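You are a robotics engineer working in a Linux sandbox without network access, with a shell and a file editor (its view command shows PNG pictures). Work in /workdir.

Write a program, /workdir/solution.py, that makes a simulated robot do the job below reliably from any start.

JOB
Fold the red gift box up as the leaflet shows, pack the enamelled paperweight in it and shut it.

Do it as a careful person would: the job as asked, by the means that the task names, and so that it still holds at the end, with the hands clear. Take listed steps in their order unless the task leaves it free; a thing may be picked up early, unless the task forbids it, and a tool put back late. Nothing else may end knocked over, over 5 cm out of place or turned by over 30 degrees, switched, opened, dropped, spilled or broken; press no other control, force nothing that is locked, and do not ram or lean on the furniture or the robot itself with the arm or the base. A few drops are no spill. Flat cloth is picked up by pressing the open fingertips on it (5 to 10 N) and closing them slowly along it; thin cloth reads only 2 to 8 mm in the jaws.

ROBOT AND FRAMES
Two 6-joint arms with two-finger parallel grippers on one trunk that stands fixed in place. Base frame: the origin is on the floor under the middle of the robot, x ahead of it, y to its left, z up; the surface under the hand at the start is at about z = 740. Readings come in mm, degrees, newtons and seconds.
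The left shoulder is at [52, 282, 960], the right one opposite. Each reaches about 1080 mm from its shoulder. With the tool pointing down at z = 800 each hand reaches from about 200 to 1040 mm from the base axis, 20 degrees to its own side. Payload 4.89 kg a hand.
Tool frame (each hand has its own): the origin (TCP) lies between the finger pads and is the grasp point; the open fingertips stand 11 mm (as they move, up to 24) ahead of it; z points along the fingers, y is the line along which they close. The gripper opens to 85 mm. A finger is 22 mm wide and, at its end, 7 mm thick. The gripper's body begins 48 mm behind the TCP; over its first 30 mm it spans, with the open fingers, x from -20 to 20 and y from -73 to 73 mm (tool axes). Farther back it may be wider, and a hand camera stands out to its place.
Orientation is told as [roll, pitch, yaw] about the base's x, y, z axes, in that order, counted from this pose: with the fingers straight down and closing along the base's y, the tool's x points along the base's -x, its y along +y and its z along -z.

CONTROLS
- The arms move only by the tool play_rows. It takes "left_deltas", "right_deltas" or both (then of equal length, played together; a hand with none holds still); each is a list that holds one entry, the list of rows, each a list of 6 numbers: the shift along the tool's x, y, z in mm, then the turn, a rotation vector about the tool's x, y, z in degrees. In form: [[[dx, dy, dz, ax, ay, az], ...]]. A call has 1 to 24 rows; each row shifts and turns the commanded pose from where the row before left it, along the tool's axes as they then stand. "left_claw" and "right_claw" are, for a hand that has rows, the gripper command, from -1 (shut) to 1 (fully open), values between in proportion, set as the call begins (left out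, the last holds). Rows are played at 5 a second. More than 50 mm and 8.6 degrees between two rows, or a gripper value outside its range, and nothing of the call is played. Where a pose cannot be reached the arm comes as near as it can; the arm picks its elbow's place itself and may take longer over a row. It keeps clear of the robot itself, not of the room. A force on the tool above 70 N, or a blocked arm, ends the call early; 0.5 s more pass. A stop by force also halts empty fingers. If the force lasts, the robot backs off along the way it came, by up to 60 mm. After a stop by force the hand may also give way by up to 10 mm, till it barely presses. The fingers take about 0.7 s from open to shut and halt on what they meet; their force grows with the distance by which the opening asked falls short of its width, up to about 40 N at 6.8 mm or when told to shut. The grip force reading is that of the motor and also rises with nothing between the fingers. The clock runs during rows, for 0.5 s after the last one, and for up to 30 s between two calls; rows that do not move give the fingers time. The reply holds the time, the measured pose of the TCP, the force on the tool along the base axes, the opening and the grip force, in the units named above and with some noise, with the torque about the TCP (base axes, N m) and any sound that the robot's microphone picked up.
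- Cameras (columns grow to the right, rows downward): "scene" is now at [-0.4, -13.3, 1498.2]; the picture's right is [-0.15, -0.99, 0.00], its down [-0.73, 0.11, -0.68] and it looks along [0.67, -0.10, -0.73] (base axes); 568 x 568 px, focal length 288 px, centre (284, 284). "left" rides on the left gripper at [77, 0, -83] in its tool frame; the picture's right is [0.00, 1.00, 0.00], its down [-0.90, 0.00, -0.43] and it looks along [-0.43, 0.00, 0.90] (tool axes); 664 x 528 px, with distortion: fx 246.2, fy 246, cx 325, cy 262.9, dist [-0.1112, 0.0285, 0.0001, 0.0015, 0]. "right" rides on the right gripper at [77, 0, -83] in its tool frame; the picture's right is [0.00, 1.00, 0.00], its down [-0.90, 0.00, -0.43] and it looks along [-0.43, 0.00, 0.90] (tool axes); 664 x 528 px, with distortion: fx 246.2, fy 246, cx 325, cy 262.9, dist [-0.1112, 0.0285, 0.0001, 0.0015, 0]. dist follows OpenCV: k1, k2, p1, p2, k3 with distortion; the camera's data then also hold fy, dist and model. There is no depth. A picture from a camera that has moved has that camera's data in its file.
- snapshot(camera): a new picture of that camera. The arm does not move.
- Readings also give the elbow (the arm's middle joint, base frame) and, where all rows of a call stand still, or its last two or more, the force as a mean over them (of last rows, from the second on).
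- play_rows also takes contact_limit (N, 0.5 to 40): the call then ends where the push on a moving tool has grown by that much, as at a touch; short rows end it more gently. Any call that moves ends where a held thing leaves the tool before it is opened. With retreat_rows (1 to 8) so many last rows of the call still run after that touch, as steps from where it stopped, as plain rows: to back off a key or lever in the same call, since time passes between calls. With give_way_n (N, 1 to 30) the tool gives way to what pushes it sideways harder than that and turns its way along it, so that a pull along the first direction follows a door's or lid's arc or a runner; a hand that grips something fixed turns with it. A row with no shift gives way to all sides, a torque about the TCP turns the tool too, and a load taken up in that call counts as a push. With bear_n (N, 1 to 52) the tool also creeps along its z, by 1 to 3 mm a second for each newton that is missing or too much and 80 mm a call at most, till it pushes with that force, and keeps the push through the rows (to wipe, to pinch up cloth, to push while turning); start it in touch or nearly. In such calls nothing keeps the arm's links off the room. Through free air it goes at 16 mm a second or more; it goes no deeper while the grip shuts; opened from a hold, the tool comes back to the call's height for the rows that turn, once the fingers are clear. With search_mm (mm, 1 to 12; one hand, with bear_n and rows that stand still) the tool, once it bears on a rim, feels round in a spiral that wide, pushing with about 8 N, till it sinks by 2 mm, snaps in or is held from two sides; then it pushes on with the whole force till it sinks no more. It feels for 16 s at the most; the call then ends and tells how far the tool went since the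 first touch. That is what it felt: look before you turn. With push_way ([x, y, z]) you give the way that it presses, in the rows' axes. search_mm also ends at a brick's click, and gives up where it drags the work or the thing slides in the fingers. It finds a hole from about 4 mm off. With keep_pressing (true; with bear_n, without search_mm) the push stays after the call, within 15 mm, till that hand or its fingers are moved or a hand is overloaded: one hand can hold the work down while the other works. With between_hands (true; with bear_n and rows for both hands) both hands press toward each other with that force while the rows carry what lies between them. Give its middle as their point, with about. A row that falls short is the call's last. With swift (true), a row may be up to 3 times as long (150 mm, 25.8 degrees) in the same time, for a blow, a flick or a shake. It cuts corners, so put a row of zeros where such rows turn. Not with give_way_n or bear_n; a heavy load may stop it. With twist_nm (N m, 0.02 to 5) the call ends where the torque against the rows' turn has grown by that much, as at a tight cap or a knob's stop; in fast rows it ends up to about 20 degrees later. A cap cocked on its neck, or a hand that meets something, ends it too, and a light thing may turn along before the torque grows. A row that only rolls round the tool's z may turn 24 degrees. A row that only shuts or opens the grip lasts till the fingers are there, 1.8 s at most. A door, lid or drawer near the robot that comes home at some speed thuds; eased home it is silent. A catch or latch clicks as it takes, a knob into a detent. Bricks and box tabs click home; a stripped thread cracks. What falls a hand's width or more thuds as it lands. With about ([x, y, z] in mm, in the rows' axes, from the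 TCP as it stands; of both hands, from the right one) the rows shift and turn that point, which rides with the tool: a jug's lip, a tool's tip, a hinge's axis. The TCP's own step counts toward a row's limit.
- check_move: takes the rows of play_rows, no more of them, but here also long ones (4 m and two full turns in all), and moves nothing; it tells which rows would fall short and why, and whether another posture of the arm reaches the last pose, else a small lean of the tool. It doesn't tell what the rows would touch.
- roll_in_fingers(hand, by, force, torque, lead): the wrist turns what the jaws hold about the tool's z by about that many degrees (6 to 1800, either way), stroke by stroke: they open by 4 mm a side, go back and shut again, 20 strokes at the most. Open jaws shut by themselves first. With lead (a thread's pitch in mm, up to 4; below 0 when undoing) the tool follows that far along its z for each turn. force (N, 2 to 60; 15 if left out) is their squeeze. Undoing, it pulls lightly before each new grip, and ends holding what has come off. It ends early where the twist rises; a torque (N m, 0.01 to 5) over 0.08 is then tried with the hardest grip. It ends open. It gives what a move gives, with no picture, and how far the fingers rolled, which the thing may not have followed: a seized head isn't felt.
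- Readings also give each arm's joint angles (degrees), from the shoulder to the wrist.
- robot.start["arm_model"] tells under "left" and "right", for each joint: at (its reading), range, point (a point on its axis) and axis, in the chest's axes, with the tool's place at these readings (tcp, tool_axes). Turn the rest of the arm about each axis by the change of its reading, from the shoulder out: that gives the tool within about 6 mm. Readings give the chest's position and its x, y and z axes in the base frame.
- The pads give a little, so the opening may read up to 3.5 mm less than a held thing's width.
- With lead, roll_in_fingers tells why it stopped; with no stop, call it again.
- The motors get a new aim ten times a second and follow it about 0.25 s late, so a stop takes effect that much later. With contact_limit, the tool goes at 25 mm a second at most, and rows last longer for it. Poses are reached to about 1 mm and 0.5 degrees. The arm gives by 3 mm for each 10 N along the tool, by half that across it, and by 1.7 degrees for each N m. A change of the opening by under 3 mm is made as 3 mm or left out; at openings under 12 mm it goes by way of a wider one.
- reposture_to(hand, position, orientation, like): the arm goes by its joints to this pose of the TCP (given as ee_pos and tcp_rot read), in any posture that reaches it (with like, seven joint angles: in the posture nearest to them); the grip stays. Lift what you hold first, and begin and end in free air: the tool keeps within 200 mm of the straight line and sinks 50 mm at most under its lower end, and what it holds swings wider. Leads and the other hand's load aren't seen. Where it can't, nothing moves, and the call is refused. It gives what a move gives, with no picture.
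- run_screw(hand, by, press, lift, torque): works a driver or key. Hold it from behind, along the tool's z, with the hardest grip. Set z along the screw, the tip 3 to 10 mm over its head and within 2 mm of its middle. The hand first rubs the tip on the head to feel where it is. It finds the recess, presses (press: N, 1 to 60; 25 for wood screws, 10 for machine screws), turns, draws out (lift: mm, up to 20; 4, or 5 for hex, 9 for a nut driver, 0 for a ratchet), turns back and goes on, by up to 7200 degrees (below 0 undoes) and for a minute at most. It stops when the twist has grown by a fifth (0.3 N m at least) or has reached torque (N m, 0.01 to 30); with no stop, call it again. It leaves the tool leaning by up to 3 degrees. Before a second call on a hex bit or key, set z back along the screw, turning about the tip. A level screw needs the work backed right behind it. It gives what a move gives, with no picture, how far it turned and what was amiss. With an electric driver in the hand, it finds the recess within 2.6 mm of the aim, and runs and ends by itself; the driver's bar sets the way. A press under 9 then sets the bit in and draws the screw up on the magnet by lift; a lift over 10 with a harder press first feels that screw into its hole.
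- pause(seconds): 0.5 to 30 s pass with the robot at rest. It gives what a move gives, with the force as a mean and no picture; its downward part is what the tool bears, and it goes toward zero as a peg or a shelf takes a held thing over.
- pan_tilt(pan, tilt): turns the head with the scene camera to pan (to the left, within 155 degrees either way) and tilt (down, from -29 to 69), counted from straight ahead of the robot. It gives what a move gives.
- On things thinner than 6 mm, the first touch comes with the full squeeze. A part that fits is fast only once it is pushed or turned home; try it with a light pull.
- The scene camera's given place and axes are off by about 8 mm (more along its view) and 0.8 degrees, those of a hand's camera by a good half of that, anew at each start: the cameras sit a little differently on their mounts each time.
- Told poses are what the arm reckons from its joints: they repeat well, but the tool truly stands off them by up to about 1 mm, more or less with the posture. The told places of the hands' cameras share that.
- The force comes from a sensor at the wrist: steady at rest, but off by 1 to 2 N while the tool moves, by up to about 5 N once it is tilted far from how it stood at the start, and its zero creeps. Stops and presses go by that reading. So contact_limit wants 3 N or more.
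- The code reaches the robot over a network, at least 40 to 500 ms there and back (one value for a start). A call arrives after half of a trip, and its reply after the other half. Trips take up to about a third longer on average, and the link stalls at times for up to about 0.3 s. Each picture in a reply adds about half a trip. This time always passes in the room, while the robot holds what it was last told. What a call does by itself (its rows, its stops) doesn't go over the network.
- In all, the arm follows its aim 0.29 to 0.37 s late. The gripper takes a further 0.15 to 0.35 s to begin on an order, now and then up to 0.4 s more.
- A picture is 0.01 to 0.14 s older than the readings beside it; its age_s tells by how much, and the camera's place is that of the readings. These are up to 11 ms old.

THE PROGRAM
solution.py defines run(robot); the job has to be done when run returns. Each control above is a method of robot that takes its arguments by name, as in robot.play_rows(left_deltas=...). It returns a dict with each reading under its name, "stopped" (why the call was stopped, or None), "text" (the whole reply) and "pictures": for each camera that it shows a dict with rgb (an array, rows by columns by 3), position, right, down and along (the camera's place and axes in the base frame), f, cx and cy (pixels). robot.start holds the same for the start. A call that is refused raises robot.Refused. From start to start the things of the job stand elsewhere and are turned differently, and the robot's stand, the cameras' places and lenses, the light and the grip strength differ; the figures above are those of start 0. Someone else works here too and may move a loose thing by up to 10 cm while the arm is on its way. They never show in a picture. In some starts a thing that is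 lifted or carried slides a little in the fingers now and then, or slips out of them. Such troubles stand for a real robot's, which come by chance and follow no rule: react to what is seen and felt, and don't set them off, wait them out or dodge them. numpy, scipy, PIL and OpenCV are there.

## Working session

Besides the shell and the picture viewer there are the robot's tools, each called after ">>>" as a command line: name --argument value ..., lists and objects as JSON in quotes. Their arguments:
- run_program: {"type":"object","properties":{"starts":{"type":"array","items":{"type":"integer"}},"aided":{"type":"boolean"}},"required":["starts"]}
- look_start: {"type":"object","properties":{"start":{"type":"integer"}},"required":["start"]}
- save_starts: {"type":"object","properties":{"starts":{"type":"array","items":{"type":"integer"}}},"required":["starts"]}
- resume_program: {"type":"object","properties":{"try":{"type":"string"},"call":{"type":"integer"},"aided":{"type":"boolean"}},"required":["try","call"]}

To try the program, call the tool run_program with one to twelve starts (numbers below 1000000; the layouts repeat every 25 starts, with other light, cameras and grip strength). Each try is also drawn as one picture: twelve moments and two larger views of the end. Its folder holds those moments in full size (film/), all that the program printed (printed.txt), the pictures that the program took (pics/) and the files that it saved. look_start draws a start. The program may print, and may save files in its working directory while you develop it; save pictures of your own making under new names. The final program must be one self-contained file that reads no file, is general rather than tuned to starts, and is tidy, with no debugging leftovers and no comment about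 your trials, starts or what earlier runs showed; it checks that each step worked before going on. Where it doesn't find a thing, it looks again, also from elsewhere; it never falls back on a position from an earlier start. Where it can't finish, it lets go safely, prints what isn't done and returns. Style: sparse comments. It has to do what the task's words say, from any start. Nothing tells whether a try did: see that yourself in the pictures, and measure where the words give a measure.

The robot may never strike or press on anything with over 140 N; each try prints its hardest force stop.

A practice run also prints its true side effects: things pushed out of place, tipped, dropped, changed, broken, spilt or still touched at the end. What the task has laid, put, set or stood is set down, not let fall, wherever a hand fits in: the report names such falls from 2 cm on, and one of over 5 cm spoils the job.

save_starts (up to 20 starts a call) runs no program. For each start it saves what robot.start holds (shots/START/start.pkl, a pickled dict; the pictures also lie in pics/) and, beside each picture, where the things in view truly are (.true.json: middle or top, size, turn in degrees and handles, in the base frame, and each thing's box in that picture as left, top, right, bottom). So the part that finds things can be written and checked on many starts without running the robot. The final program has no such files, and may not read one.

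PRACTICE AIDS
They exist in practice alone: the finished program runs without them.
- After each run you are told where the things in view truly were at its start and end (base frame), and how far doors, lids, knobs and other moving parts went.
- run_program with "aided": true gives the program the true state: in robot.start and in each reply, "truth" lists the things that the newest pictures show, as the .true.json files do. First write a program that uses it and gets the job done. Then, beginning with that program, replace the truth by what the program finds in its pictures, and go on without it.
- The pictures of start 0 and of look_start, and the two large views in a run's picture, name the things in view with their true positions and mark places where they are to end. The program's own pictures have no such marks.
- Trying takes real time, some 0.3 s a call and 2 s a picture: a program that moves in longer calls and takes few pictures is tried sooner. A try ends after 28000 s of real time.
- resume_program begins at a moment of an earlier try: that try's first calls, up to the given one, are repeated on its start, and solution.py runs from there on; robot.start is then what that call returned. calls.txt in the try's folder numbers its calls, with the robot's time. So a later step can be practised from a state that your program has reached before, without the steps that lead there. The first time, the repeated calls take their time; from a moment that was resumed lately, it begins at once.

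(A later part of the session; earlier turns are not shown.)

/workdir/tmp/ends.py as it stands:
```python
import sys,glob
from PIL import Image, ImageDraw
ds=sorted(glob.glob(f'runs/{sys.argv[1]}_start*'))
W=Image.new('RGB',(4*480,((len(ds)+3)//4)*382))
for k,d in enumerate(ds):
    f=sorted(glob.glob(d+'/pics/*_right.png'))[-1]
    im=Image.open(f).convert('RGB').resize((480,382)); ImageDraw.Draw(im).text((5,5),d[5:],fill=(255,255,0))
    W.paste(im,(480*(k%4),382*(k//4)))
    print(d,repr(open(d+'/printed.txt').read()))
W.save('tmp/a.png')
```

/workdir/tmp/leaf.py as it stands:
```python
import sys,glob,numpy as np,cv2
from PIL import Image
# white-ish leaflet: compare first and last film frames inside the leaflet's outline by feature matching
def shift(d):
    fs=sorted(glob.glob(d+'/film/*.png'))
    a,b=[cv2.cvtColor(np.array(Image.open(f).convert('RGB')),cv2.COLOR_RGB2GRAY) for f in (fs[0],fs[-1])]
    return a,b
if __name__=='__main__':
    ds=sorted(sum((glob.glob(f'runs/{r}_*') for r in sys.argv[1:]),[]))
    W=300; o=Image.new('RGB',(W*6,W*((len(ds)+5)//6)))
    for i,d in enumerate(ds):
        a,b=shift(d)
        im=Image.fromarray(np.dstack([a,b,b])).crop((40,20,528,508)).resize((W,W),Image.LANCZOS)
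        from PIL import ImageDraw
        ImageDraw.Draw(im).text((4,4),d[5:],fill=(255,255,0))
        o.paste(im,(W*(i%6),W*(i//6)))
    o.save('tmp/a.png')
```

>>> run_program --starts '[146,147,148,149,150,151,152,153,154,155,156,157]'

```text
start 146: the program ran to its end; ended at 816 s after 459 calls; force stops 0; side effects: none; picture: runs/097_start146/film.png
truly, at the start (base frame, mm): red gift box middle [860.0, 49.0, 741.0], turned 129.0 degrees; enamelled paperweight middle [837.0, -332.0, 751.0], turned 128.0 degrees; red gift box inside top [859.0, 48.0, 743.0], turned 129.0 degrees; red gift box right side middle [789.0, 137.0, 741.0], turned to 0.0 degrees (shut 90.0, open 0.0); red gift box right back ear middle [729.0, 88.0, 741.0], turned to 0.0 degrees (shut 90.0, open 0.0); red gift box right front ear middle [852.0, 188.0, 741.0], turned to -0.0 degrees (shut 90.0, open 0.0); red gift box right lid wing middle [676.0, 32.0, 741.0], turned to 0.0 degrees (shut 90.0, open 0.0); red gift box lid flap middle [689.0, -89.0, 741.0], turned to 0.0 degrees (shut 90.0, open 0.0); red gift box left lid wing middle [805.0, -127.0, 741.0], turned to 0.0 degrees (shut 90.0, open 0.0); red gift box back wall middle [799.0, 0.0, 741.0], turned to -0.0 degrees (shut 90.0, open 0.0); red gift box front wall middle [921.0, 99.0, 741.0], turned to -0.0 degrees (shut 90.0, open 0.0); red gift box lid middle [743.0, -46.0, 741.0], turned to -0.0 degrees (shut 90.0, open 0.0); red gift box wall top middle [940.0, 114.0, 741.0], turned to -0.0 degrees (shut 90.0, open 0.0); red gift box inner wall middle [959.0, 130.0, 741.0], turned to -0.0 degrees (shut 90.0, open 0.0)
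truly, at the end (base frame, mm): red gift box middle [733.0, 24.0, 741.0], turned -2.0 degrees; enamelled paperweight middle [734.0, 22.0, 754.0], turned 179.0 degrees; red gift box inside top [733.0, 25.0, 743.0], turned -2.0 degrees
truly, parts that move: red gift box right side turns from 90 (shut) to 0 (open) degrees: 0 at the start, 0 to 148.7 on the way, 89.2 at the end; red gift box right back ear turns from 90 (shut) to 0 (open) degrees: 0 at the start, -37.5 to 159.5 on the way, 89.3 at the end; red gift box right front ear turns from 90 (shut) to 0 (open) degrees: -0 at the start, -37.6 to 156 on the way, 89.5 at the end; red gift box right lid wing turns from 90 (shut) to 0 (open) degrees: 0 at the start, 0 to 148.3 on the way, 87.3 at the end; red gift box lid flap turns from 90 (shut) to 0 (open) degrees: 0 at the start, -6.7 to 115.1 on the way, 87.3 at the end; red gift box left lid wing turns from 90 (shut) to 0 (open) degrees: 0 at the start, -0.3 to 157.5 on the way, 88.4 at the end; red gift box back wall turns from 90 (shut) to 0 (open) degrees: -0 at the start, -0.3 to 91.4 on the way, 86.9 at the end; red gift box front wall turns from 90 (shut) to 0 (open) degrees: -0 at the start, -0 to 90.6 on the way, 89.4 at the end

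start 147: the program ran to its end; ended at 755 s after 444 calls; force stops 0; side effects: none; picture: runs/097_start147/film.png
truly, at the start (base frame, mm): red gift box middle [743.0, -82.0, 741.0], turned -174.0 degrees; enamelled paperweight middle [684.0, -392.0, 751.0], turned 135.0 degrees; red gift box inside top [743.0, -83.0, 743.0], turned -174.0 degrees; red gift box inner wall middle [730.0, 45.0, 741.0], turned to -0.0 degrees (shut 90.0, open 0.0); red gift box wall top middle [732.0, 21.0, 741.0], turned to -0.0 degrees (shut 90.0, open 0.0); red gift box right lid wing middle [658.0, -246.0, 741.0], turned to 0.0 degrees (shut 90.0, open 0.0); red gift box front wall middle [735.0, -4.0, 741.0], turned to -0.0 degrees (shut 90.0, open 0.0); red gift box right front ear middle [622.0, -14.0, 741.0], turned to -0.0 degrees (shut 90.0, open 0.0); red gift box right back ear middle [639.0, -171.0, 741.0], turned to 0.0 degrees (shut 90.0, open 0.0); red gift box left front ear middle [847.0, 10.0, 741.0], turned to -0.0 degrees (shut 90.0, open 0.0); red gift box lid flap middle [767.0, -300.0, 741.0], turned to 0.0 degrees (shut 90.0, open 0.0); red gift box lid middle [759.0, -232.0, 741.0], turned to -0.0 degrees (shut 90.0, open 0.0); red gift box right side middle [631.0, -94.0, 741.0], turned to 0.0 degrees (shut 90.0, open 0.0); red gift box back wall middle [752.0, -160.0, 741.0], turned to -0.0 degrees (shut 90.0, open 0.0); red gift box left side middle [856.0, -70.0, 741.0], turned to 0.0 degrees (shut 90.0, open 0.0)
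truly, at the end (base frame, mm): red gift box middle [686.0, -36.0, 741.0], turned 1.0 degrees; enamelled paperweight middle [687.0, -35.0, 754.0], turned -179.0 degrees; red gift box inside top [686.0, -34.0, 743.0], turned 1.0 degrees; red gift box left front ear middle [622.0, -90.0, 763.0], turned to 89.5 degrees (shut 90.0, open 0.0)
truly, parts that move: red gift box inner wall turns from 90 (shut) to 0 (open) degrees: -0 at the start, -0.9 to 108.9 on the way, 95.8 at the end; red gift box wall top turns from 90 (shut) to 0 (open) degrees: -0 at the start, -0.6 to 98.5 on the way, 83.2 at the end; red gift box right lid wing turns from 90 (shut) to 0 (open) degrees: 0 at the start, 0 to 159.3 on the way, 91.6 at the end; red gift box front wall turns from 90 (shut) to 0 (open) degrees: -0 at the start, -0.1 to 90.8 on the way, 89.3 at the end; red gift box right front ear turns from 90 (shut) to 0 (open) degrees: -0 at the start, -26.8 to 156.3 on the way, 89.5 at the end; red gift box right back ear turns from 90 (shut) to 0 (open) degrees: 0 at the start, -26.7 to 155 on the way, 89.4 at the end; red gift box left front ear turns from 90 (shut) to 0 (open) degrees: -0 at the start, -26.6 to 158.8 on the way, 89.5 at the end; red gift box lid flap turns from 90 (shut) to 0 (open) degrees: 0 at the start, -4 to 114.3 on the way, 86.8 at the end

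start 148: the program ran to its end; ended at 942 s after 465 calls; force stops 0; side effects: none; picture: runs/097_start148/film.png
truly, at the start (base frame, mm): red gift box middle [753.0, 86.0, 741.0], turned 33.0 degrees; enamelled paperweight middle [682.0, -225.0, 751.0], turned -107.0 degrees; red gift box inside top [752.0, 87.0, 743.0], turned 33.0 degrees; red gift box left lid wing middle [583.0, 159.0, 741.0], turned to 0.0 degrees (shut 90.0, open 0.0); red gift box lid flap middle [633.0, 270.0, 741.0], turned to 0.0 degrees (shut 90.0, open 0.0); red gift box lid middle [670.0, 213.0, 741.0], turned to -0.0 degrees (shut 90.0, open 0.0); red gift box left back ear middle [616.0, 90.0, 741.0], turned to 0.0 degrees (shut 90.0, open 0.0); red gift box back wall middle [710.0, 152.0, 741.0], turned to -0.0 degrees (shut 90.0, open 0.0); red gift box right lid wing middle [755.0, 271.0, 741.0], turned to 0.0 degrees (shut 90.0, open 0.0); red gift box left side middle [658.0, 24.0, 741.0], turned to 0.0 degrees (shut 90.0, open 0.0); red gift box right back ear middle [805.0, 212.0, 741.0], turned to 0.0 degrees (shut 90.0, open 0.0); red gift box left front ear middle [702.0, -43.0, 741.0], turned to -0.0 degrees (shut 90.0, open 0.0); red gift box right side middle [848.0, 147.0, 741.0], turned to 0.0 degrees (shut 90.0, open 0.0); red gift box front wall middle [795.0, 20.0, 741.0], turned to -0.0 degrees (shut 90.0, open 0.0)
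truly, at the end (base frame, mm): red gift box middle [678.0, 90.0, 741.0], turned -4.0 degrees; enamelled paperweight middle [677.0, 92.0, 754.0], turned 177.0 degrees; red gift box inside top [678.0, 91.0, 743.0], turned -4.0 degrees; red gift box left back ear middle [614.0, 147.0, 763.0], turned to 89.3 degrees (shut 90.0, open 0.0); red gift box left lid wing middle [593.0, 100.0, 769.0], turned to 95.8 degrees (shut 90.0, open 0.0); red gift box left side middle [586.0, 95.0, 763.0], turned to 90.0 degrees (shut 90.0, open 0.0); red gift box back wall middle [681.0, 147.0, 763.0], turned to 87.1 degrees (shut 90.0, open 0.0)
truly, parts that move: red gift box left lid wing turns from 90 (shut) to 0 (open) degrees: 0 at the start, -0.8 to 165.2 on the way, 95.8 at the end; red gift box lid flap turns from 90 (shut) to 0 (open) degrees: 0 at the start, -11.4 to 103.5 on the way, 86.7 at the end; red gift box lid turns from 90 (shut) to 0 (open) degrees: -0 at the start, -5.5 to 92.7 on the way, 92.7 at the end; red gift box left back ear turns from 90 (shut) to 0 (open) degrees: 0 at the start, -36.8 to 156.5 on the way, 89.3 at the end; red gift box back wall turns from 90 (shut) to 0 (open) degrees: -0 at the start, -0.1 to 91.3 on the way, 87.1 at the end; red gift box right lid wing turns from 90 (shut) to 0 (open) degrees: 0 at the start, -0.1 to 159.3 on the way, 92.2 at the end; red gift box left side turns from 90 (shut) to 0 (open) degrees: 0 at the start, 0 to 148.5 on the way, 90 at the end; red gift box right back ear turns from 90 (shut) to 0 (open) degrees: 0 at the start, -26.5 to 157.6 on the way, 89.5 at the end
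back wall: stopped in row 14 (left hand): the held thing left the tool; the commanded pose is now the measured one

start 149: the program ran to its end; ended at 845 s after 473 calls; force stops 0; side effects: none; picture: runs/097_start149/film.png
truly, at the start (base frame, mm): red gift box middle [767.0, 109.0, 741.0], turned -118.0 degrees; enamelled paperweight middle [823.0, -263.0, 751.0], turned 164.0 degrees; red gift box inside top [769.0, 108.0, 743.0], turned -118.0 degrees; red gift box inner wall middle [655.0, 169.0, 741.0], turned to -0.0 degrees (shut 90.0, open 0.0); red gift box wall top middle [676.0, 158.0, 741.0], turned to -0.0 degrees (shut 90.0, open 0.0); red gift box left front ear middle [749.0, 247.0, 741.0], turned to -0.0 degrees (shut 90.0, open 0.0); red gift box front wall middle [698.0, 146.0, 741.0], turned to -0.0 degrees (shut 90.0, open 0.0); red gift box right front ear middle [643.0, 47.0, 741.0], turned to -0.0 degrees (shut 90.0, open 0.0); red gift box left side middle [820.0, 209.0, 741.0], turned to 0.0 degrees (shut 90.0, open 0.0); red gift box right side middle [714.0, 9.0, 741.0], turned to 0.0 degrees (shut 90.0, open 0.0); red gift box left back ear middle [889.0, 172.0, 741.0], turned to 0.0 degrees (shut 90.0, open 0.0); red gift box back wall middle [836.0, 72.0, 741.0], turned to -0.0 degrees (shut 90.0, open 0.0); red gift box right back ear middle [783.0, -27.0, 741.0], turned to 0.0 degrees (shut 90.0, open 0.0); red gift box right lid wing middle [855.0, -54.0, 741.0], turned to 0.0 degrees (shut 90.0, open 0.0); red gift box lid middle [901.0, 38.0, 741.0], turned to -0.0 degrees (shut 90.0, open 0.0); red gift box left lid wing middle [951.0, 127.0, 741.0], turned to 0.0 degrees (shut 90.0, open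 0.0)
truly, at the end (base frame, mm): red gift box middle [707.0, 8.0, 741.0], turned -3.0 degrees; enamelled paperweight middle [705.0, 10.0, 754.0], turned 177.0 degrees; red gift box inside top [707.0, 9.0, 743.0], turned -3.0 degrees
truly, parts that move: red gift box inner wall turns from 90 (shut) to 0 (open) degrees: -0 at the start, -0 to 109 on the way, 97.3 at the end; red gift box wall top turns from 90 (shut) to 0 (open) degrees: -0 at the start, -0.5 to 98.3 on the way, 81.7 at the end; red gift box left front ear turns from 90 (shut) to 0 (open) degrees: -0 at the start, -27.9 to 152.8 on the way, 89.5 at the end; red gift box front wall turns from 90 (shut) to 0 (open) degrees: -0 at the start, -0.3 to 90.6 on the way, 89.4 at the end; red gift box right front ear turns from 90 (shut) to 0 (open) degrees: -0 at the start, -33.1 to 159.3 on the way, 89.5 at the end; red gift box left side turns from 90 (shut) to 0 (open) degrees: 0 at the start, 0 to 146.5 on the way, 89.8 at the end; red gift box right side turns from 90 (shut) to 0 (open) degrees: 0 at the start, 0 to 147.7 on the way, 88.9 at the end; red gift box left back ear turns from 90 (shut) to 0 (open) degrees: 0 at the start, -27.9 to 157.5 on the way, 89.3 at the end
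pack: stopped in row 7 (right hand): the held thing left the tool; the commanded pose is now the measured one

start 150: the program ran to its end; ended at 947 s after 460 calls; force stops 0; side effects: none; picture: runs/097_start150/film.png
truly, at the start (base frame, mm): red gift box middle [761.0, 145.0, 741.0], turned -38.0 degrees; enamelled paperweight middle [756.0, -298.0, 751.0], turned 126.0 degrees; red gift box inside top [762.0, 146.0, 743.0], turned -38.0 degrees; red gift box left lid wing middle [773.0, 329.0, 741.0], turned to 0.0 degrees (shut 90.0, open 0.0); red gift box left back ear middle [719.0, 275.0, 741.0], turned to 0.0 degrees (shut 90.0, open 0.0); red gift box left side middle [671.0, 214.0, 741.0], turned to 0.0 degrees (shut 90.0, open 0.0); red gift box lid middle [853.0, 265.0, 741.0], turned to -0.0 degrees (shut 90.0, open 0.0); red gift box back wall middle [808.0, 207.0, 741.0], turned to -0.0 degrees (shut 90.0, open 0.0); red gift box lid flap middle [895.0, 319.0, 741.0], turned to 0.0 degrees (shut 90.0, open 0.0); red gift box left front ear middle [622.0, 151.0, 741.0], turned to -0.0 degrees (shut 90.0, open 0.0); red gift box inner wall middle [683.0, 44.0, 741.0], turned to -0.0 degrees (shut 90.0, open 0.0); red gift box wall top middle [698.0, 63.0, 741.0], turned to -0.0 degrees (shut 90.0, open 0.0); red gift box front wall middle [713.0, 83.0, 741.0], turned to -0.0 degrees (shut 90.0, open 0.0); red gift box right lid wing middle [936.0, 204.0, 741.0], turned to 0.0 degrees (shut 90.0, open 0.0); red gift box right front ear middle [801.0, 12.0, 741.0], turned to -0.0 degrees (shut 90.0, open 0.0); red gift box right back ear middle [897.0, 137.0, 741.0], turned to 0.0 degrees (shut 90.0, open 0.0)
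truly, at the end (base frame, mm): red gift box middle [676.0, 66.0, 741.0], turned -2.0 degrees; enamelled paperweight middle [676.0, 66.0, 754.0], turned 178.0 degrees; red gift box inside top [676.0, 68.0, 743.0], turned -2.0 degrees; red gift box left back ear middle [610.0, 122.0, 763.0], turned to 89.3 degrees (shut 90.0, open 0.0); red gift box left lid wing middle [590.0, 73.0, 770.0], turned to 93.5 degrees (shut 90.0, open 0.0); red gift box left side middle [584.0, 69.0, 763.0], turned to 89.9 degrees (shut 90.0, open 0.0)
truly, parts that move: red gift box left lid wing turns from 90 (shut) to 0 (open) degrees: 0 at the start, -0.3 to 159.8 on the way, 93.5 at the end; red gift box left back ear turns from 90 (shut) to 0 (open) degrees: 0 at the start, -28.1 to 156.2 on the way, 89.3 at the end; red gift box left side turns from 90 (shut) to 0 (open) degrees: 0 at the start, 0 to 146.6 on the way, 89.9 at the end; red gift box lid turns from 90 (shut) to 0 (open) degrees: -0 at the start, -3.1 to 91.9 on the way, 91.9 at the end; red gift box back wall turns from 90 (shut) to 0 (open) degrees: -0 at the start, -0.1 to 90.6 on the way, 87 at the end; red gift box lid flap turns from 90 (shut) to 0 (open) degrees: 0 at the start, -3.8 to 117.5 on the way, 87.4 at the end; red gift box left front ear turns from 90 (shut) to 0 (open) degrees: -0 at the start, -28.1 to 156.9 on the way, 89.5 at the end; red gift box inner wall turns from 90 (shut) to 0 (open) degrees: -0 at the start, -0 to 108.5 on the way, 97.5 at the end

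start 151: the program ran to its end; ended at 918 s after 447 calls; force stops 0; side effects: none; picture: runs/097_start151/film.png
truly, at the start (base frame, mm): red gift box middle [696.0, 65.0, 741.0], turned 149.0 degrees; enamelled paperweight middle [751.0, -250.0, 751.0], turned -161.0 degrees; red gift box inside top [695.0, 63.0, 743.0], turned 149.0 degrees; red gift box right front ear middle [641.0, 192.0, 741.0], turned to -0.0 degrees (shut 90.0, open 0.0); red gift box right side middle [599.0, 124.0, 741.0], turned to 0.0 degrees (shut 90.0, open 0.0); red gift box right back ear middle [559.0, 57.0, 741.0], turned to 0.0 degrees (shut 90.0, open 0.0); red gift box front wall middle [737.0, 132.0, 741.0], turned to -0.0 degrees (shut 90.0, open 0.0); red gift box wall top middle [749.0, 153.0, 741.0], turned to -0.0 degrees (shut 90.0, open 0.0); red gift box inner wall middle [762.0, 174.0, 741.0], turned to -0.0 degrees (shut 90.0, open 0.0); red gift box lid flap middle [582.0, -123.0, 741.0], turned to 0.0 degrees (shut 90.0, open 0.0); red gift box back wall middle [655.0, -2.0, 741.0], turned to -0.0 degrees (shut 90.0, open 0.0); red gift box right lid wing middle [529.0, -14.0, 741.0], turned to 0.0 degrees (shut 90.0, open 0.0); red gift box left lid wing middle [704.0, -120.0, 741.0], turned to 0.0 degrees (shut 90.0, open 0.0); red gift box lid middle [618.0, -64.0, 741.0], turned to -0.0 degrees (shut 90.0, open 0.0); red gift box left front ear middle [834.0, 75.0, 741.0], turned to -0.0 degrees (shut 90.0, open 0.0); red gift box left side middle [793.0, 6.0, 741.0], turned to 0.0 degrees (shut 90.0, open 0.0)
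truly, at the end (base frame, mm): red gift box middle [684.0, 45.0, 741.0], turned -1.0 degrees; enamelled paperweight middle [680.0, 45.0, 754.0], turned 179.0 degrees; red gift box inside top [684.0, 47.0, 743.0], turned -1.0 degrees; red gift box left back ear middle [617.0, 100.0, 763.0], turned to 89.3 degrees (shut 90.0, open 0.0)
truly, parts that move: red gift box right front ear turns from 90 (shut) to 0 (open) degrees: -0 at the start, -38 to 154.7 on the way, 89.5 at the end; red gift box right side turns from 90 (shut) to 0 (open) degrees: 0 at the start, 0 to 148.8 on the way, 89.1 at the end; red gift box right back ear turns from 90 (shut) to 0 (open) degrees: 0 at the start, -37.9 to 157.7 on the way, 89.3 at the end; red gift box front wall turns from 90 (shut) to 0 (open) degrees: -0 at the start, -0 to 90.6 on the way, 89.4 at the end; red gift box wall top turns from 90 (shut) to 0 (open) degrees: -0 at the start, -0.5 to 98.1 on the way, 81.9 at the end; red gift box inner wall turns from 90 (shut) to 0 (open) degrees: -0 at the start, -0.7 to 108.8 on the way, 97.1 at the end; red gift box lid flap turns from 90 (shut) to 0 (open) degrees: 0 at the start, -6.3 to 109.9 on the way, 87.2 at the end; red gift box back wall turns from 90 (shut) to 0 (open) degrees: -0 at the start, -0.4 to 91.2 on the way, 87 at the end

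start 152: the program ran to its end; ended at 859 s after 450 calls; force stops 0; side effects: none; picture: runs/097_start152/film.png
truly, at the start (base frame, mm): red gift box middle [793.0, 82.0, 741.0], turned -27.0 degrees; enamelled paperweight middle [833.0, -206.0, 751.0], turned 18.0 degrees; red gift box inside top [794.0, 83.0, 743.0], turned -27.0 degrees; red gift box left back ear middle [727.0, 202.0, 741.0], turned to 0.0 degrees (shut 90.0, open 0.0); red gift box left lid wing middle [770.0, 265.0, 741.0], turned to 0.0 degrees (shut 90.0, open 0.0); red gift box left side middle [692.0, 132.0, 741.0], turned to 0.0 degrees (shut 90.0, open 0.0); red gift box lid middle [861.0, 217.0, 741.0], turned to -0.0 degrees (shut 90.0, open 0.0); red gift box back wall middle [828.0, 152.0, 741.0], turned to -0.0 degrees (shut 90.0, open 0.0); red gift box lid flap middle [891.0, 278.0, 741.0], turned to 0.0 degrees (shut 90.0, open 0.0); red gift box left front ear middle [656.0, 60.0, 741.0], turned to -0.0 degrees (shut 90.0, open 0.0); red gift box front wall middle [758.0, 12.0, 741.0], turned to -0.0 degrees (shut 90.0, open 0.0); red gift box right lid wing middle [953.0, 173.0, 741.0], turned to 0.0 degrees (shut 90.0, open 0.0); red gift box wall top middle [747.0, -11.0, 741.0], turned to -0.0 degrees (shut 90.0, open 0.0); red gift box right back ear middle [929.0, 100.0, 741.0], turned to 0.0 degrees (shut 90.0, open 0.0); red gift box inner wall middle [736.0, -33.0, 741.0], turned to -0.0 degrees (shut 90.0, open 0.0); red gift box right side middle [894.0, 31.0, 741.0], turned to 0.0 degrees (shut 90.0, open 0.0)
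truly, at the end (base frame, mm): red gift box middle [700.0, 56.0, 741.0], turned -6.0 degrees; enamelled paperweight middle [701.0, 56.0, 754.0], turned -5.0 degrees; red gift box inside top [700.0, 58.0, 743.0], turned -6.0 degrees; red gift box left back ear middle [639.0, 117.0, 763.0], turned to 89.3 degrees (shut 90.0, open 0.0)
truly, parts that move: red gift box left back ear turns from 90 (shut) to 0 (open) degrees: 0 at the start, -38 to 156.2 on the way, 89.3 at the end; red gift box left lid wing turns from 90 (shut) to 0 (open) degrees: 0 at the start, -0.2 to 162 on the way, 93.1 at the end; red gift box left side turns from 90 (shut) to 0 (open) degrees: 0 at the start, 0 to 148.8 on the way, 89.7 at the end; red gift box lid turns from 90 (shut) to 0 (open) degrees: -0 at the start, -3.5 to 92.2 on the way, 92.2 at the end; red gift box back wall turns from 90 (shut) to 0 (open) degrees: -0 at the start, -0.1 to 91.5 on the way, 87 at the end; red gift box lid flap turns from 90 (shut) to 0 (open) degrees: 0 at the start, -7.2 to 106.2 on the way, 87.2 at the end; red gift box left front ear turns from 90 (shut) to 0 (open) degrees: -0 at the start, -38.1 to 155.9 on the way, 89.5 at the end; red gift box front wall turns from 90 (shut) to 0 (open) degrees: -0 at the start, -0.2 to 90.6 on the way, 89.4 at the end

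start 153: the program ran to its end; ended at 877 s after 450 calls; force stops 0; side effects: none; picture: runs/097_start153/film.png
truly, at the start (base frame, mm): red gift box middle [755.0, -94.0, 741.0], turned 10.0 degrees; enamelled paperweight middle [799.0, -370.0, 751.0], turned -147.0 degrees; red gift box inside top [755.0, -93.0, 743.0], turned 10.0 degrees; red gift box left lid wing middle [628.0, 40.0, 741.0], turned to 0.0 degrees (shut 90.0, open 0.0); red gift box lid flap middle [717.0, 122.0, 741.0], turned to 0.0 degrees (shut 90.0, open 0.0); red gift box lid middle [729.0, 55.0, 741.0], turned to -0.0 degrees (shut 90.0, open 0.0); red gift box left back ear middle [630.0, -37.0, 741.0], turned to 0.0 degrees (shut 90.0, open 0.0); red gift box back wall middle [741.0, -17.0, 741.0], turned to -0.0 degrees (shut 90.0, open 0.0); red gift box right lid wing middle [830.0, 75.0, 741.0], turned to 0.0 degrees (shut 90.0, open 0.0); red gift box left side middle [643.0, -114.0, 741.0], turned to 0.0 degrees (shut 90.0, open 0.0); red gift box right back ear middle [853.0, 1.0, 741.0], turned to 0.0 degrees (shut 90.0, open 0.0); red gift box left front ear middle [657.0, -193.0, 741.0], turned to -0.0 degrees (shut 90.0, open 0.0); red gift box right side middle [866.0, -75.0, 741.0], turned to 0.0 degrees (shut 90.0, open 0.0); red gift box front wall middle [768.0, -172.0, 741.0], turned to -0.0 degrees (shut 90.0, open 0.0); red gift box wall top middle [772.0, -196.0, 741.0], turned to -0.0 degrees (shut 90.0, open 0.0); red gift box right front ear middle [880.0, -154.0, 741.0], turned to -0.0 degrees (shut 90.0, open 0.0)
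truly, at the end (base frame, mm): red gift box middle [685.0, -29.0, 741.0], turned -2.0 degrees; enamelled paperweight middle [686.0, -30.0, 754.0], turned 179.0 degrees; red gift box inside top [685.0, -27.0, 743.0], turned -2.0 degrees
truly, parts that move: red gift box left lid wing turns from 90 (shut) to 0 (open) degrees: 0 at the start, 0 to 159.6 on the way, 92.6 at the end; red gift box lid flap turns from 90 (shut) to 0 (open) degrees: 0 at the start, -5.7 to 102 on the way, 87.2 at the end; red gift box lid turns from 90 (shut) to 0 (open) degrees: -0 at the start, -3.9 to 92.1 on the way, 92.1 at the end; red gift box left back ear turns from 90 (shut) to 0 (open) degrees: 0 at the start, -36.3 to 157.3 on the way, 89.3 at the end; red gift box back wall turns from 90 (shut) to 0 (open) degrees: -0 at the start, -0.1 to 90.8 on the way, 87 at the end; red gift box right lid wing turns from 90 (shut) to 0 (open) degrees: 0 at the start, -0.2 to 159 on the way, 92 at the end; red gift box left side turns from 90 (shut) to 0 (open) degrees: 0 at the start, 0 to 148.4 on the way, 89.7 at the end; red gift box right back ear turns from 90 (shut) to 0 (open) degrees: 0 at the start, -24.4 to 158.4 on the way, 89.4 at the end

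start 154: the program ran to its end; ended at 815 s after 437 calls; force stops 0; side effects: none; picture: runs/097_start154/film.png
truly, at the start (base frame, mm): red gift box middle [720.0, 63.0, 741.0], turned -113.0 degrees; enamelled paperweight middle [793.0, -244.0, 751.0], turned -22.0 degrees; red gift box inside top [722.0, 63.0, 743.0], turned -113.0 degrees; red gift box left front ear middle [690.0, 199.0, 741.0], turned to -0.0 degrees (shut 90.0, open 0.0); red gift box left side middle [764.0, 168.0, 741.0], turned to 0.0 degrees (shut 90.0, open 0.0); red gift box inner wall middle [603.0, 113.0, 741.0], turned to 0.0 degrees (shut 90.0, open 0.0); red gift box wall top middle [625.0, 103.0, 741.0], turned to -0.0 degrees (shut 90.0, open 0.0); red gift box front wall middle [648.0, 94.0, 741.0], turned to -0.0 degrees (shut 90.0, open 0.0); red gift box right back ear middle [748.0, -71.0, 741.0], turned to 0.0 degrees (shut 90.0, open 0.0); red gift box right lid wing middle [822.0, -91.0, 741.0], turned to 0.0 degrees (shut 90.0, open 0.0); red gift box left back ear middle [835.0, 137.0, 741.0], turned to 0.0 degrees (shut 90.0, open 0.0); red gift box right side middle [676.0, -41.0, 741.0], turned to 0.0 degrees (shut 90.0, open 0.0); red gift box back wall middle [792.0, 33.0, 741.0], turned to -0.0 degrees (shut 90.0, open 0.0); red gift box right front ear middle [602.0, -10.0, 741.0], turned to -0.0 degrees (shut 90.0, open 0.0); red gift box left lid wing middle [902.0, 98.0, 741.0], turned to 0.0 degrees (shut 90.0, open 0.0)
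truly, at the end (base frame, mm): red gift box middle [694.0, 39.0, 741.0], turned 4.0 degrees; enamelled paperweight middle [695.0, 40.0, 754.0], turned 5.0 degrees; red gift box inside top [694.0, 41.0, 743.0], turned 4.0 degrees; red gift box left back ear middle [624.0, 88.0, 763.0], turned to 89.3 degrees (shut 90.0, open 0.0)
truly, parts that move: red gift box left front ear turns from 90 (shut) to 0 (open) degrees: -0 at the start, -30.6 to 157.7 on the way, 89.5 at the end; red gift box left side turns from 90 (shut) to 0 (open) degrees: 0 at the start, 0 to 147.1 on the way, 89.8 at the end; red gift box inner wall turns from 90 (shut) to 0 (open) degrees: 0 at the start, -0.9 to 109.7 on the way, 95.7 at the end; red gift box wall top turns from 90 (shut) to 0 (open) degrees: -0 at the start, -0.6 to 98.4 on the way, 83.3 at the end; red gift box front wall turns from 90 (shut) to 0 (open) degrees: -0 at the start, -0 to 90.7 on the way, 89.3 at the end; red gift box right back ear turns from 90 (shut) to 0 (open) degrees: 0 at the start, -42.6 to 156.5 on the way, 89.3 at the end; red gift box right lid wing turns from 90 (shut) to 0 (open) degrees: 0 at the start, -0.1 to 148.5 on the way, 87.5 at the end; red gift box left back ear turns from 90 (shut) to 0 (open) degrees: 0 at the start, -30.5 to 155.2 on the way, 89.3 at the end

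start 155: the program ran to its end; ended at 792 s after 456 calls; force stops 0; side effects: none; picture: runs/097_start155/film.png
truly, at the start (base frame, mm): red gift box middle [743.0, 22.0, 741.0], turned -176.0 degrees; enamelled paperweight middle [786.0, -326.0, 751.0], turned 62.0 degrees; red gift box inside top [743.0, 21.0, 743.0], turned -176.0 degrees; red gift box right lid wing middle [651.0, -138.0, 741.0], turned to 0.0 degrees (shut 90.0, open 0.0); red gift box lid flap middle [758.0, -197.0, 741.0], turned to 0.0 degrees (shut 90.0, open 0.0); red gift box right front ear middle [625.0, 95.0, 741.0], turned to -0.0 degrees (shut 90.0, open 0.0); red gift box lid middle [753.0, -129.0, 741.0], turned to -0.0 degrees (shut 90.0, open 0.0); red gift box right back ear middle [636.0, -63.0, 741.0], turned to 0.0 degrees (shut 90.0, open 0.0); red gift box right side middle [630.0, 15.0, 741.0], turned to 0.0 degrees (shut 90.0, open 0.0); red gift box front wall middle [738.0, 100.0, 741.0], turned to -0.0 degrees (shut 90.0, open 0.0); red gift box wall top middle [736.0, 125.0, 741.0], turned to -0.0 degrees (shut 90.0, open 0.0); red gift box inner wall middle [735.0, 150.0, 741.0], turned to -0.0 degrees (shut 90.0, open 0.0); red gift box back wall middle [748.0, -56.0, 741.0], turned to -0.0 degrees (shut 90.0, open 0.0); red gift box left lid wing middle [856.0, -124.0, 741.0], turned to 0.0 degrees (shut 90.0, open 0.0); red gift box left front ear middle [851.0, 110.0, 741.0], turned to -0.0 degrees (shut 90.0, open 0.0); red gift box left back ear middle [861.0, -48.0, 741.0], turned to 0.0 degrees (shut 90.0, open 0.0)
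truly, at the end (base frame, mm): red gift box middle [701.0, 18.0, 741.0], turned 1.0 degrees; enamelled paperweight middle [700.0, 18.0, 754.0], turned 2.0 degrees; red gift box inside top [701.0, 20.0, 743.0], turned 1.0 degrees
truly, parts that move: red gift box right lid wing turns from 90 (shut) to 0 (open) degrees: 0 at the start, 0 to 151 on the way, 87.4 at the end; red gift box lid flap turns from 90 (shut) to 0 (open) degrees: 0 at the start, -6.1 to 101.6 on the way, 87.6 at the end; red gift box right front ear turns from 90 (shut) to 0 (open) degrees: -0 at the start, -29.4 to 157.1 on the way, 89.5 at the end; red gift box lid turns from 90 (shut) to 0 (open) degrees: -0 at the start, -4.5 to 91.6 on the way, 91.6 at the end; red gift box right back ear turns from 90 (shut) to 0 (open) degrees: 0 at the start, -29.3 to 158.2 on the way, 89.3 at the end; red gift box right side turns from 90 (shut) to 0 (open) degrees: 0 at the start, 0 to 146.9 on the way, 89.4 at the end; red gift box front wall turns from 90 (shut) to 0 (open) degrees: -0 at the start, -0 to 90.8 on the way, 89.4 at the end; red gift box wall top turns from 90 (shut) to 0 (open) degrees: -0 at the start, -0.5 to 98.6 on the way, 81.8 at the end

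start 156: the program ran to its end; ended at 815 s after 435 calls; force stops 0; side effects: none; picture: runs/097_start156/film.png
truly, at the start (base frame, mm): red gift box middle [777.0, 45.0, 741.0], turned 8.0 degrees; enamelled paperweight middle [778.0, -185.0, 751.0], turned 49.0 degrees; red gift box inside top [776.0, 47.0, 743.0], turned 8.0 degrees; red gift box left front ear middle [676.0, -51.0, 741.0], turned to -0.0 degrees (shut 90.0, open 0.0); red gift box left side middle [665.0, 29.0, 741.0], turned to 0.0 degrees (shut 90.0, open 0.0); red gift box inner wall middle [795.0, -81.0, 741.0], turned to -0.0 degrees (shut 90.0, open 0.0); red gift box wall top middle [791.0, -57.0, 741.0], turned to -0.0 degrees (shut 90.0, open 0.0); red gift box front wall middle [788.0, -33.0, 741.0], turned to -0.0 degrees (shut 90.0, open 0.0); red gift box left lid wing middle [653.0, 182.0, 741.0], turned to 0.0 degrees (shut 90.0, open 0.0); red gift box left back ear middle [654.0, 105.0, 741.0], turned to 0.0 degrees (shut 90.0, open 0.0); red gift box lid flap middle [745.0, 262.0, 741.0], turned to 0.0 degrees (shut 90.0, open 0.0); red gift box lid middle [755.0, 195.0, 741.0], turned to -0.0 degrees (shut 90.0, open 0.0); red gift box back wall middle [765.0, 122.0, 741.0], turned to -0.0 degrees (shut 90.0, open 0.0); red gift box right front ear middle [900.0, -18.0, 741.0], turned to -0.0 degrees (shut 90.0, open 0.0)
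truly, at the end (base frame, mm): red gift box middle [683.0, 40.0, 741.0], turned -2.0 degrees; enamelled paperweight middle [682.0, 38.0, 754.0], turned -1.0 degrees; red gift box inside top [683.0, 42.0, 743.0], turned -2.0 degrees; red gift box left back ear middle [617.0, 96.0, 763.0], turned to 89.3 degrees (shut 90.0, open 0.0)
truly, parts that move: red gift box left front ear turns from 90 (shut) to 0 (open) degrees: -0 at the start, -27.9 to 154.9 on the way, 89.5 at the end; red gift box left side turns from 90 (shut) to 0 (open) degrees: 0 at the start, 0 to 146.4 on the way, 89.7 at the end; red gift box inner wall turns from 90 (shut) to 0 (open) degrees: -0 at the start, -0.7 to 109 on the way, 95.9 at the end; red gift box wall top turns from 90 (shut) to 0 (open) degrees: -0 at the start, -0.5 to 98.4 on the way, 83 at the end; red gift box front wall turns from 90 (shut) to 0 (open) degrees: -0 at the start, -0.1 to 90.7 on the way, 89.3 at the end; red gift box left lid wing turns from 90 (shut) to 0 (open) degrees: 0 at the start, -0.3 to 158.6 on the way, 91.5 at the end; red gift box left back ear turns from 90 (shut) to 0 (open) degrees: 0 at the start, -27.9 to 159 on the way, 89.3 at the end; red gift box lid flap turns from 90 (shut) to 0 (open) degrees: 0 at the start, -4.7 to 102.1 on the way, 87.2 at the end

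start 157: the program ran to its end; ended at 795 s after 462 calls; force stops 0; side effects: none; picture: runs/097_start157/film.png
truly, at the start (base frame, mm): red gift box middle [831.0, 141.0, 741.0], turned 7.0 degrees; enamelled paperweight middle [805.0, -237.0, 751.0], turned 108.0 degrees; red gift box inside top [830.0, 142.0, 743.0], turned 7.0 degrees; red gift box left back ear middle [709.0, 204.0, 741.0], turned to 0.0 degrees (shut 90.0, open 0.0); red gift box left lid wing middle [710.0, 281.0, 741.0], turned to 0.0 degrees (shut 90.0, open 0.0); red gift box left side middle [718.0, 127.0, 741.0], turned to 0.0 degrees (shut 90.0, open 0.0); red gift box left front ear middle [728.0, 47.0, 741.0], turned to -0.0 degrees (shut 90.0, open 0.0); red gift box back wall middle [821.0, 218.0, 741.0], turned to -0.0 degrees (shut 90.0, open 0.0); red gift box lid middle [812.0, 291.0, 741.0], turned to -0.0 degrees (shut 90.0, open 0.0); red gift box lid flap middle [804.0, 359.0, 741.0], turned to 0.0 degrees (shut 90.0, open 0.0); red gift box inner wall middle [846.0, 14.0, 741.0], turned to -0.0 degrees (shut 90.0, open 0.0); red gift box wall top middle [843.0, 38.0, 741.0], turned to -0.0 degrees (shut 90.0, open 0.0)
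truly, at the end (base frame, mm): red gift box middle [695.0, 101.0, 741.0], turned -12.0 degrees; enamelled paperweight middle [695.0, 100.0, 754.0], turned 169.0 degrees; red gift box inside top [695.0, 103.0, 743.0], turned -12.0 degrees; red gift box left back ear middle [640.0, 167.0, 763.0], turned to 89.3 degrees (shut 90.0, open 0.0); red gift box left lid wing middle [611.0, 123.0, 769.0], turned to 90.9 degrees (shut 90.0, open 0.0); red gift box left side middle [605.0, 120.0, 763.0], turned to 89.9 degrees (shut 90.0, open 0.0)
truly, parts that move: red gift box left back ear turns from 90 (shut) to 0 (open) degrees: 0 at the start, -26.9 to 156.2 on the way, 89.3 at the end; red gift box left lid wing turns from 90 (shut) to 0 (open) degrees: 0 at the start, -0.2 to 158.3 on the way, 90.9 at the end; red gift box left side turns from 90 (shut) to 0 (open) degrees: 0 at the start, 0 to 145.6 on the way, 89.9 at the end; red gift box left front ear turns from 90 (shut) to 0 (open) degrees: -0 at the start, -27 to 155.8 on the way, 89.5 at the end; red gift box back wall turns from 90 (shut) to 0 (open) degrees: -0 at the start, -0.3 to 90.6 on the way, 87 at the end; red gift box lid turns from 90 (shut) to 0 (open) degrees: -0 at the start, -3.1 to 92.5 on the way, 92.5 at the end; red gift box lid flap turns from 90 (shut) to 0 (open) degrees: 0 at the start, -4.7 to 101 on the way, 86.8 at the end; red gift box inner wall turns from 90 (shut) to 0 (open) degrees: -0 at the start, -1.1 to 108.3 on the way, 97.1 at the end
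```

```bash
cd /workdir && python3 tmp/leaf.py 097 && cp tmp/a.png tmp/b.png; python3 tmp/ends.py 097
```

```text
runs/097_start146 ''
runs/097_start147 ''
runs/097_start148 'back wall: stopped in row 14 (left hand): the held thing left the tool; the commanded pose is now the measured one\n'
runs/097_start149 'pack: stopped in row 7 (right hand): the held thing left the tool; the commanded pose is now the measured one\n'
runs/097_start150 ''
runs/097_start151 ''
runs/097_start152 ''
runs/097_start153 ''
runs/097_start154 ''
runs/097_start155 ''
runs/097_start156 ''
runs/097_start157 ''
```

View /workdir/tmp/b.png

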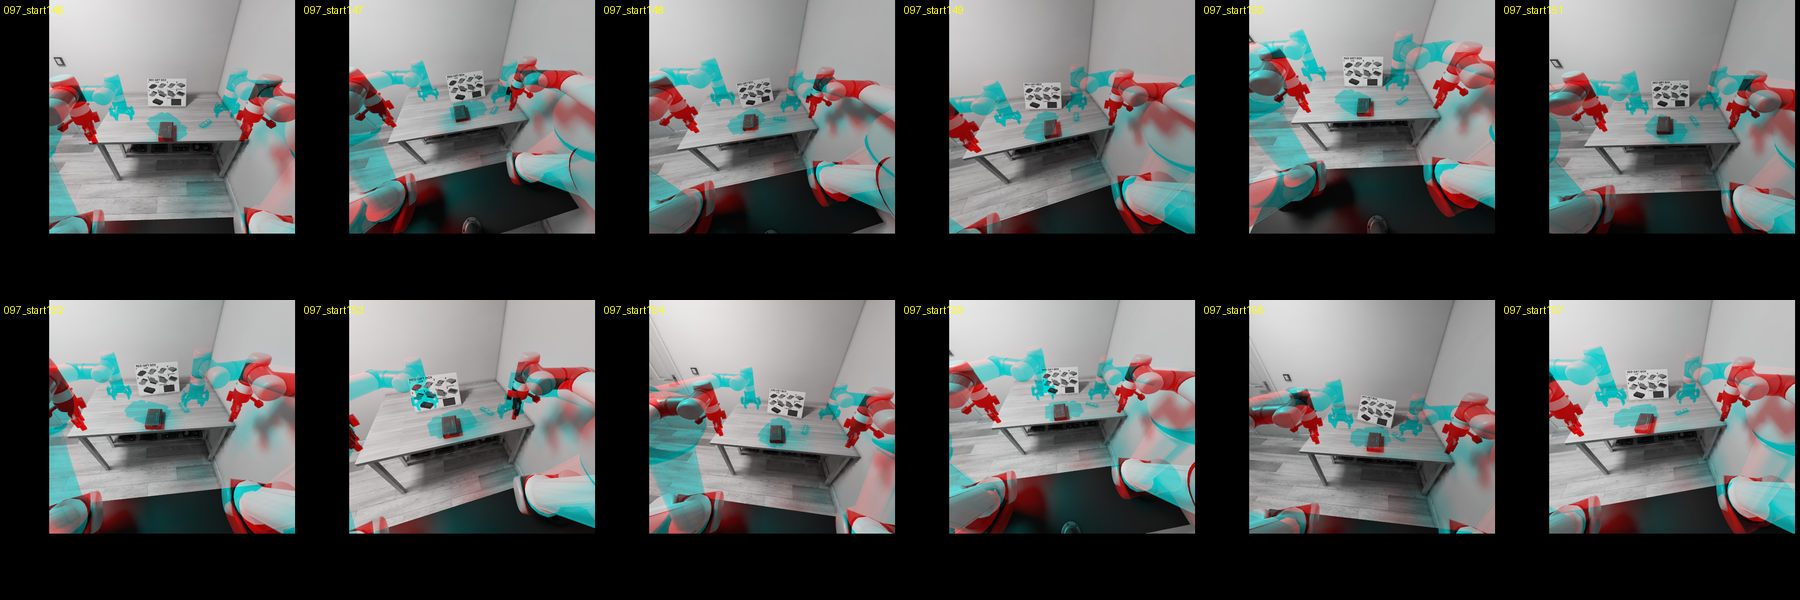

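View /workdir/tmp/a.png

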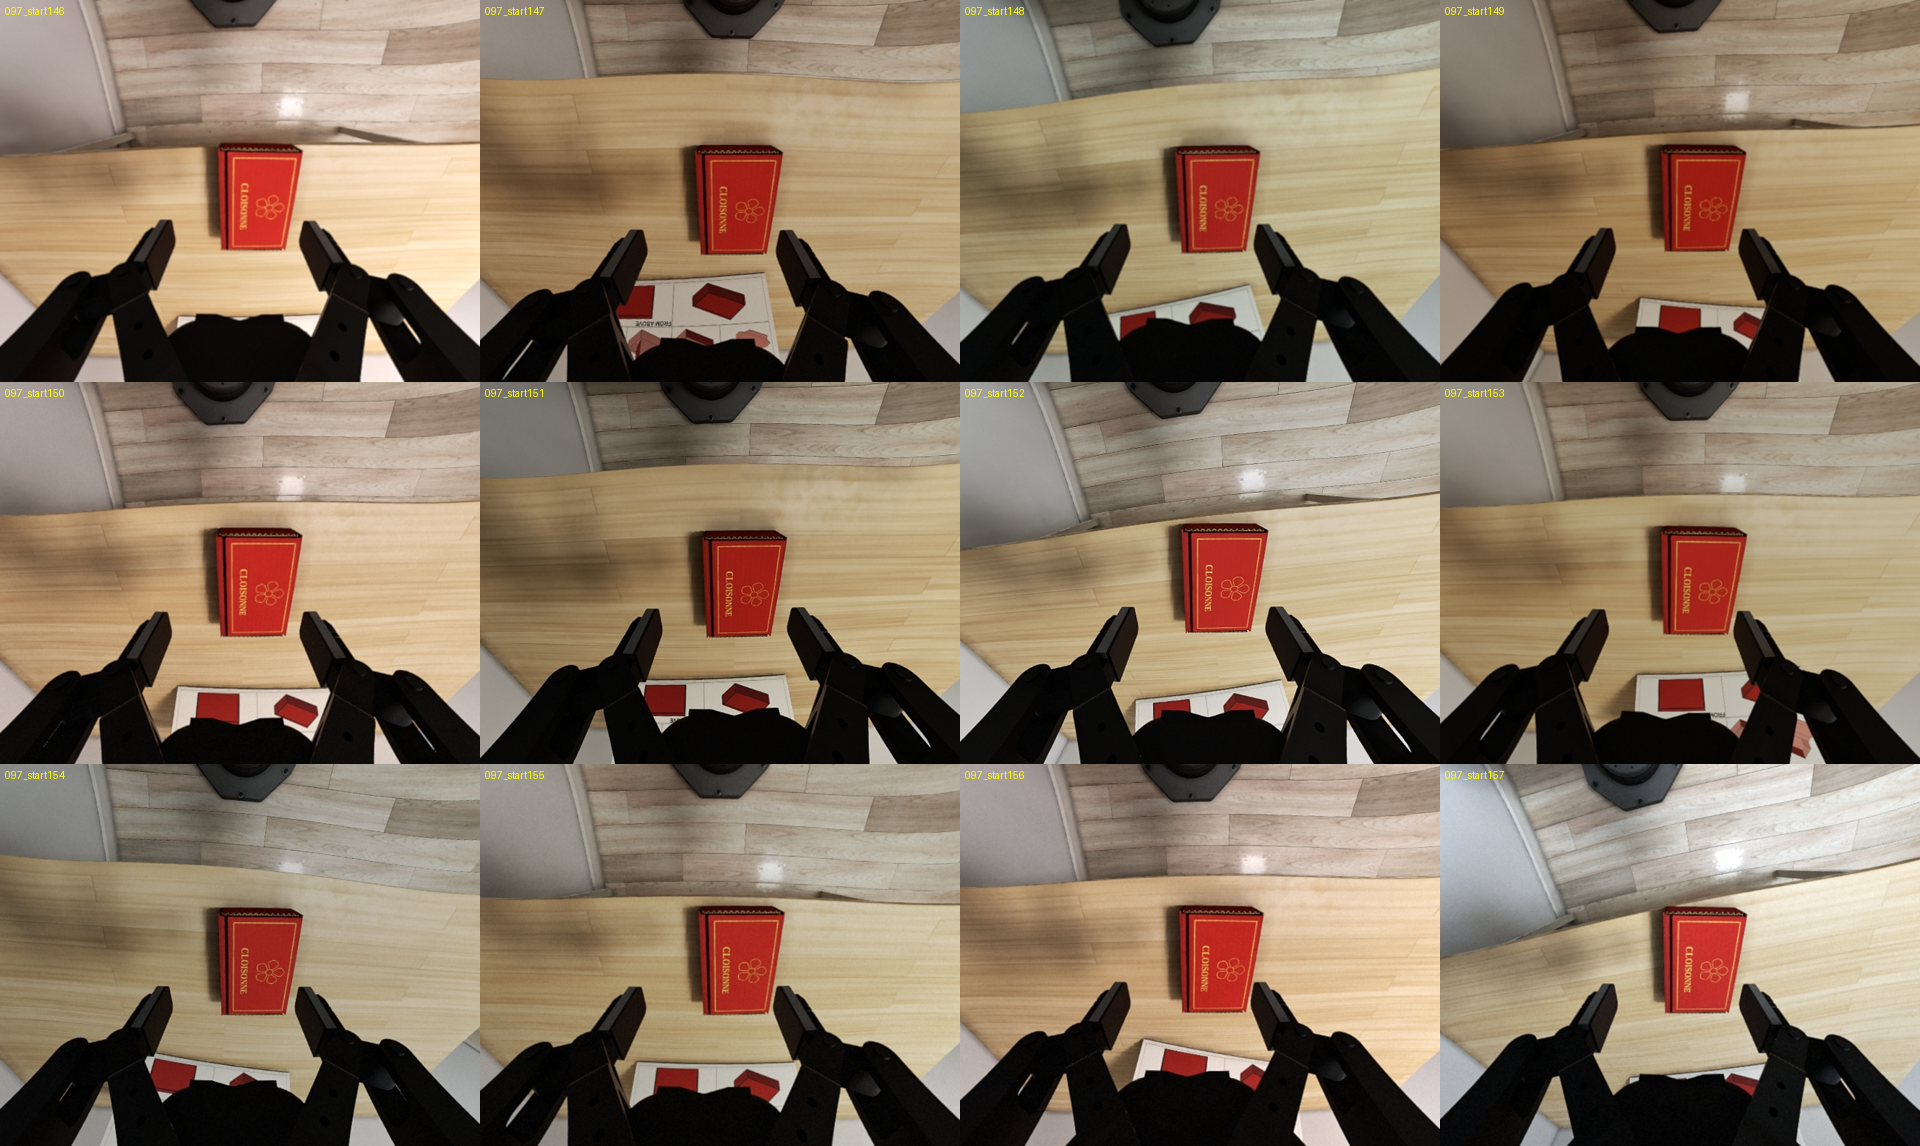

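```bash
cd /workdir && cat > tmp/slips.py <<'EOF'
import sys,glob
from PIL import Image,ImageDraw
# last pictures of the packing stage (rows = tries)
ds=sys.argv[1:]; W,H=332,264; o=Image.new('RGB',(W*6,H*2*len(ds)))
for r,d in enumerate(ds):
    fs=sorted(glob.glob(f'runs/{d}/pics/*.png'))[-14:-2]
    for i,f in enumerate(fs):
        im=Image.open(f).convert('RGB').resize((W,H)); ImageDraw.Draw(im).text((4,4),d[4:]+' '+f.split('/')[-1],fill=(255,255,0))
        o.paste(im,(W*(i%6),H*(2*r+i//6)))
o.save('tmp/a.png')
EOF
python3 tmp/slips.py 097_start149; ls runs/097_start148/pics | grep scene.png
```

```text
000_scene.png
006_scene.png
007_scene.png
314_scene.png
```

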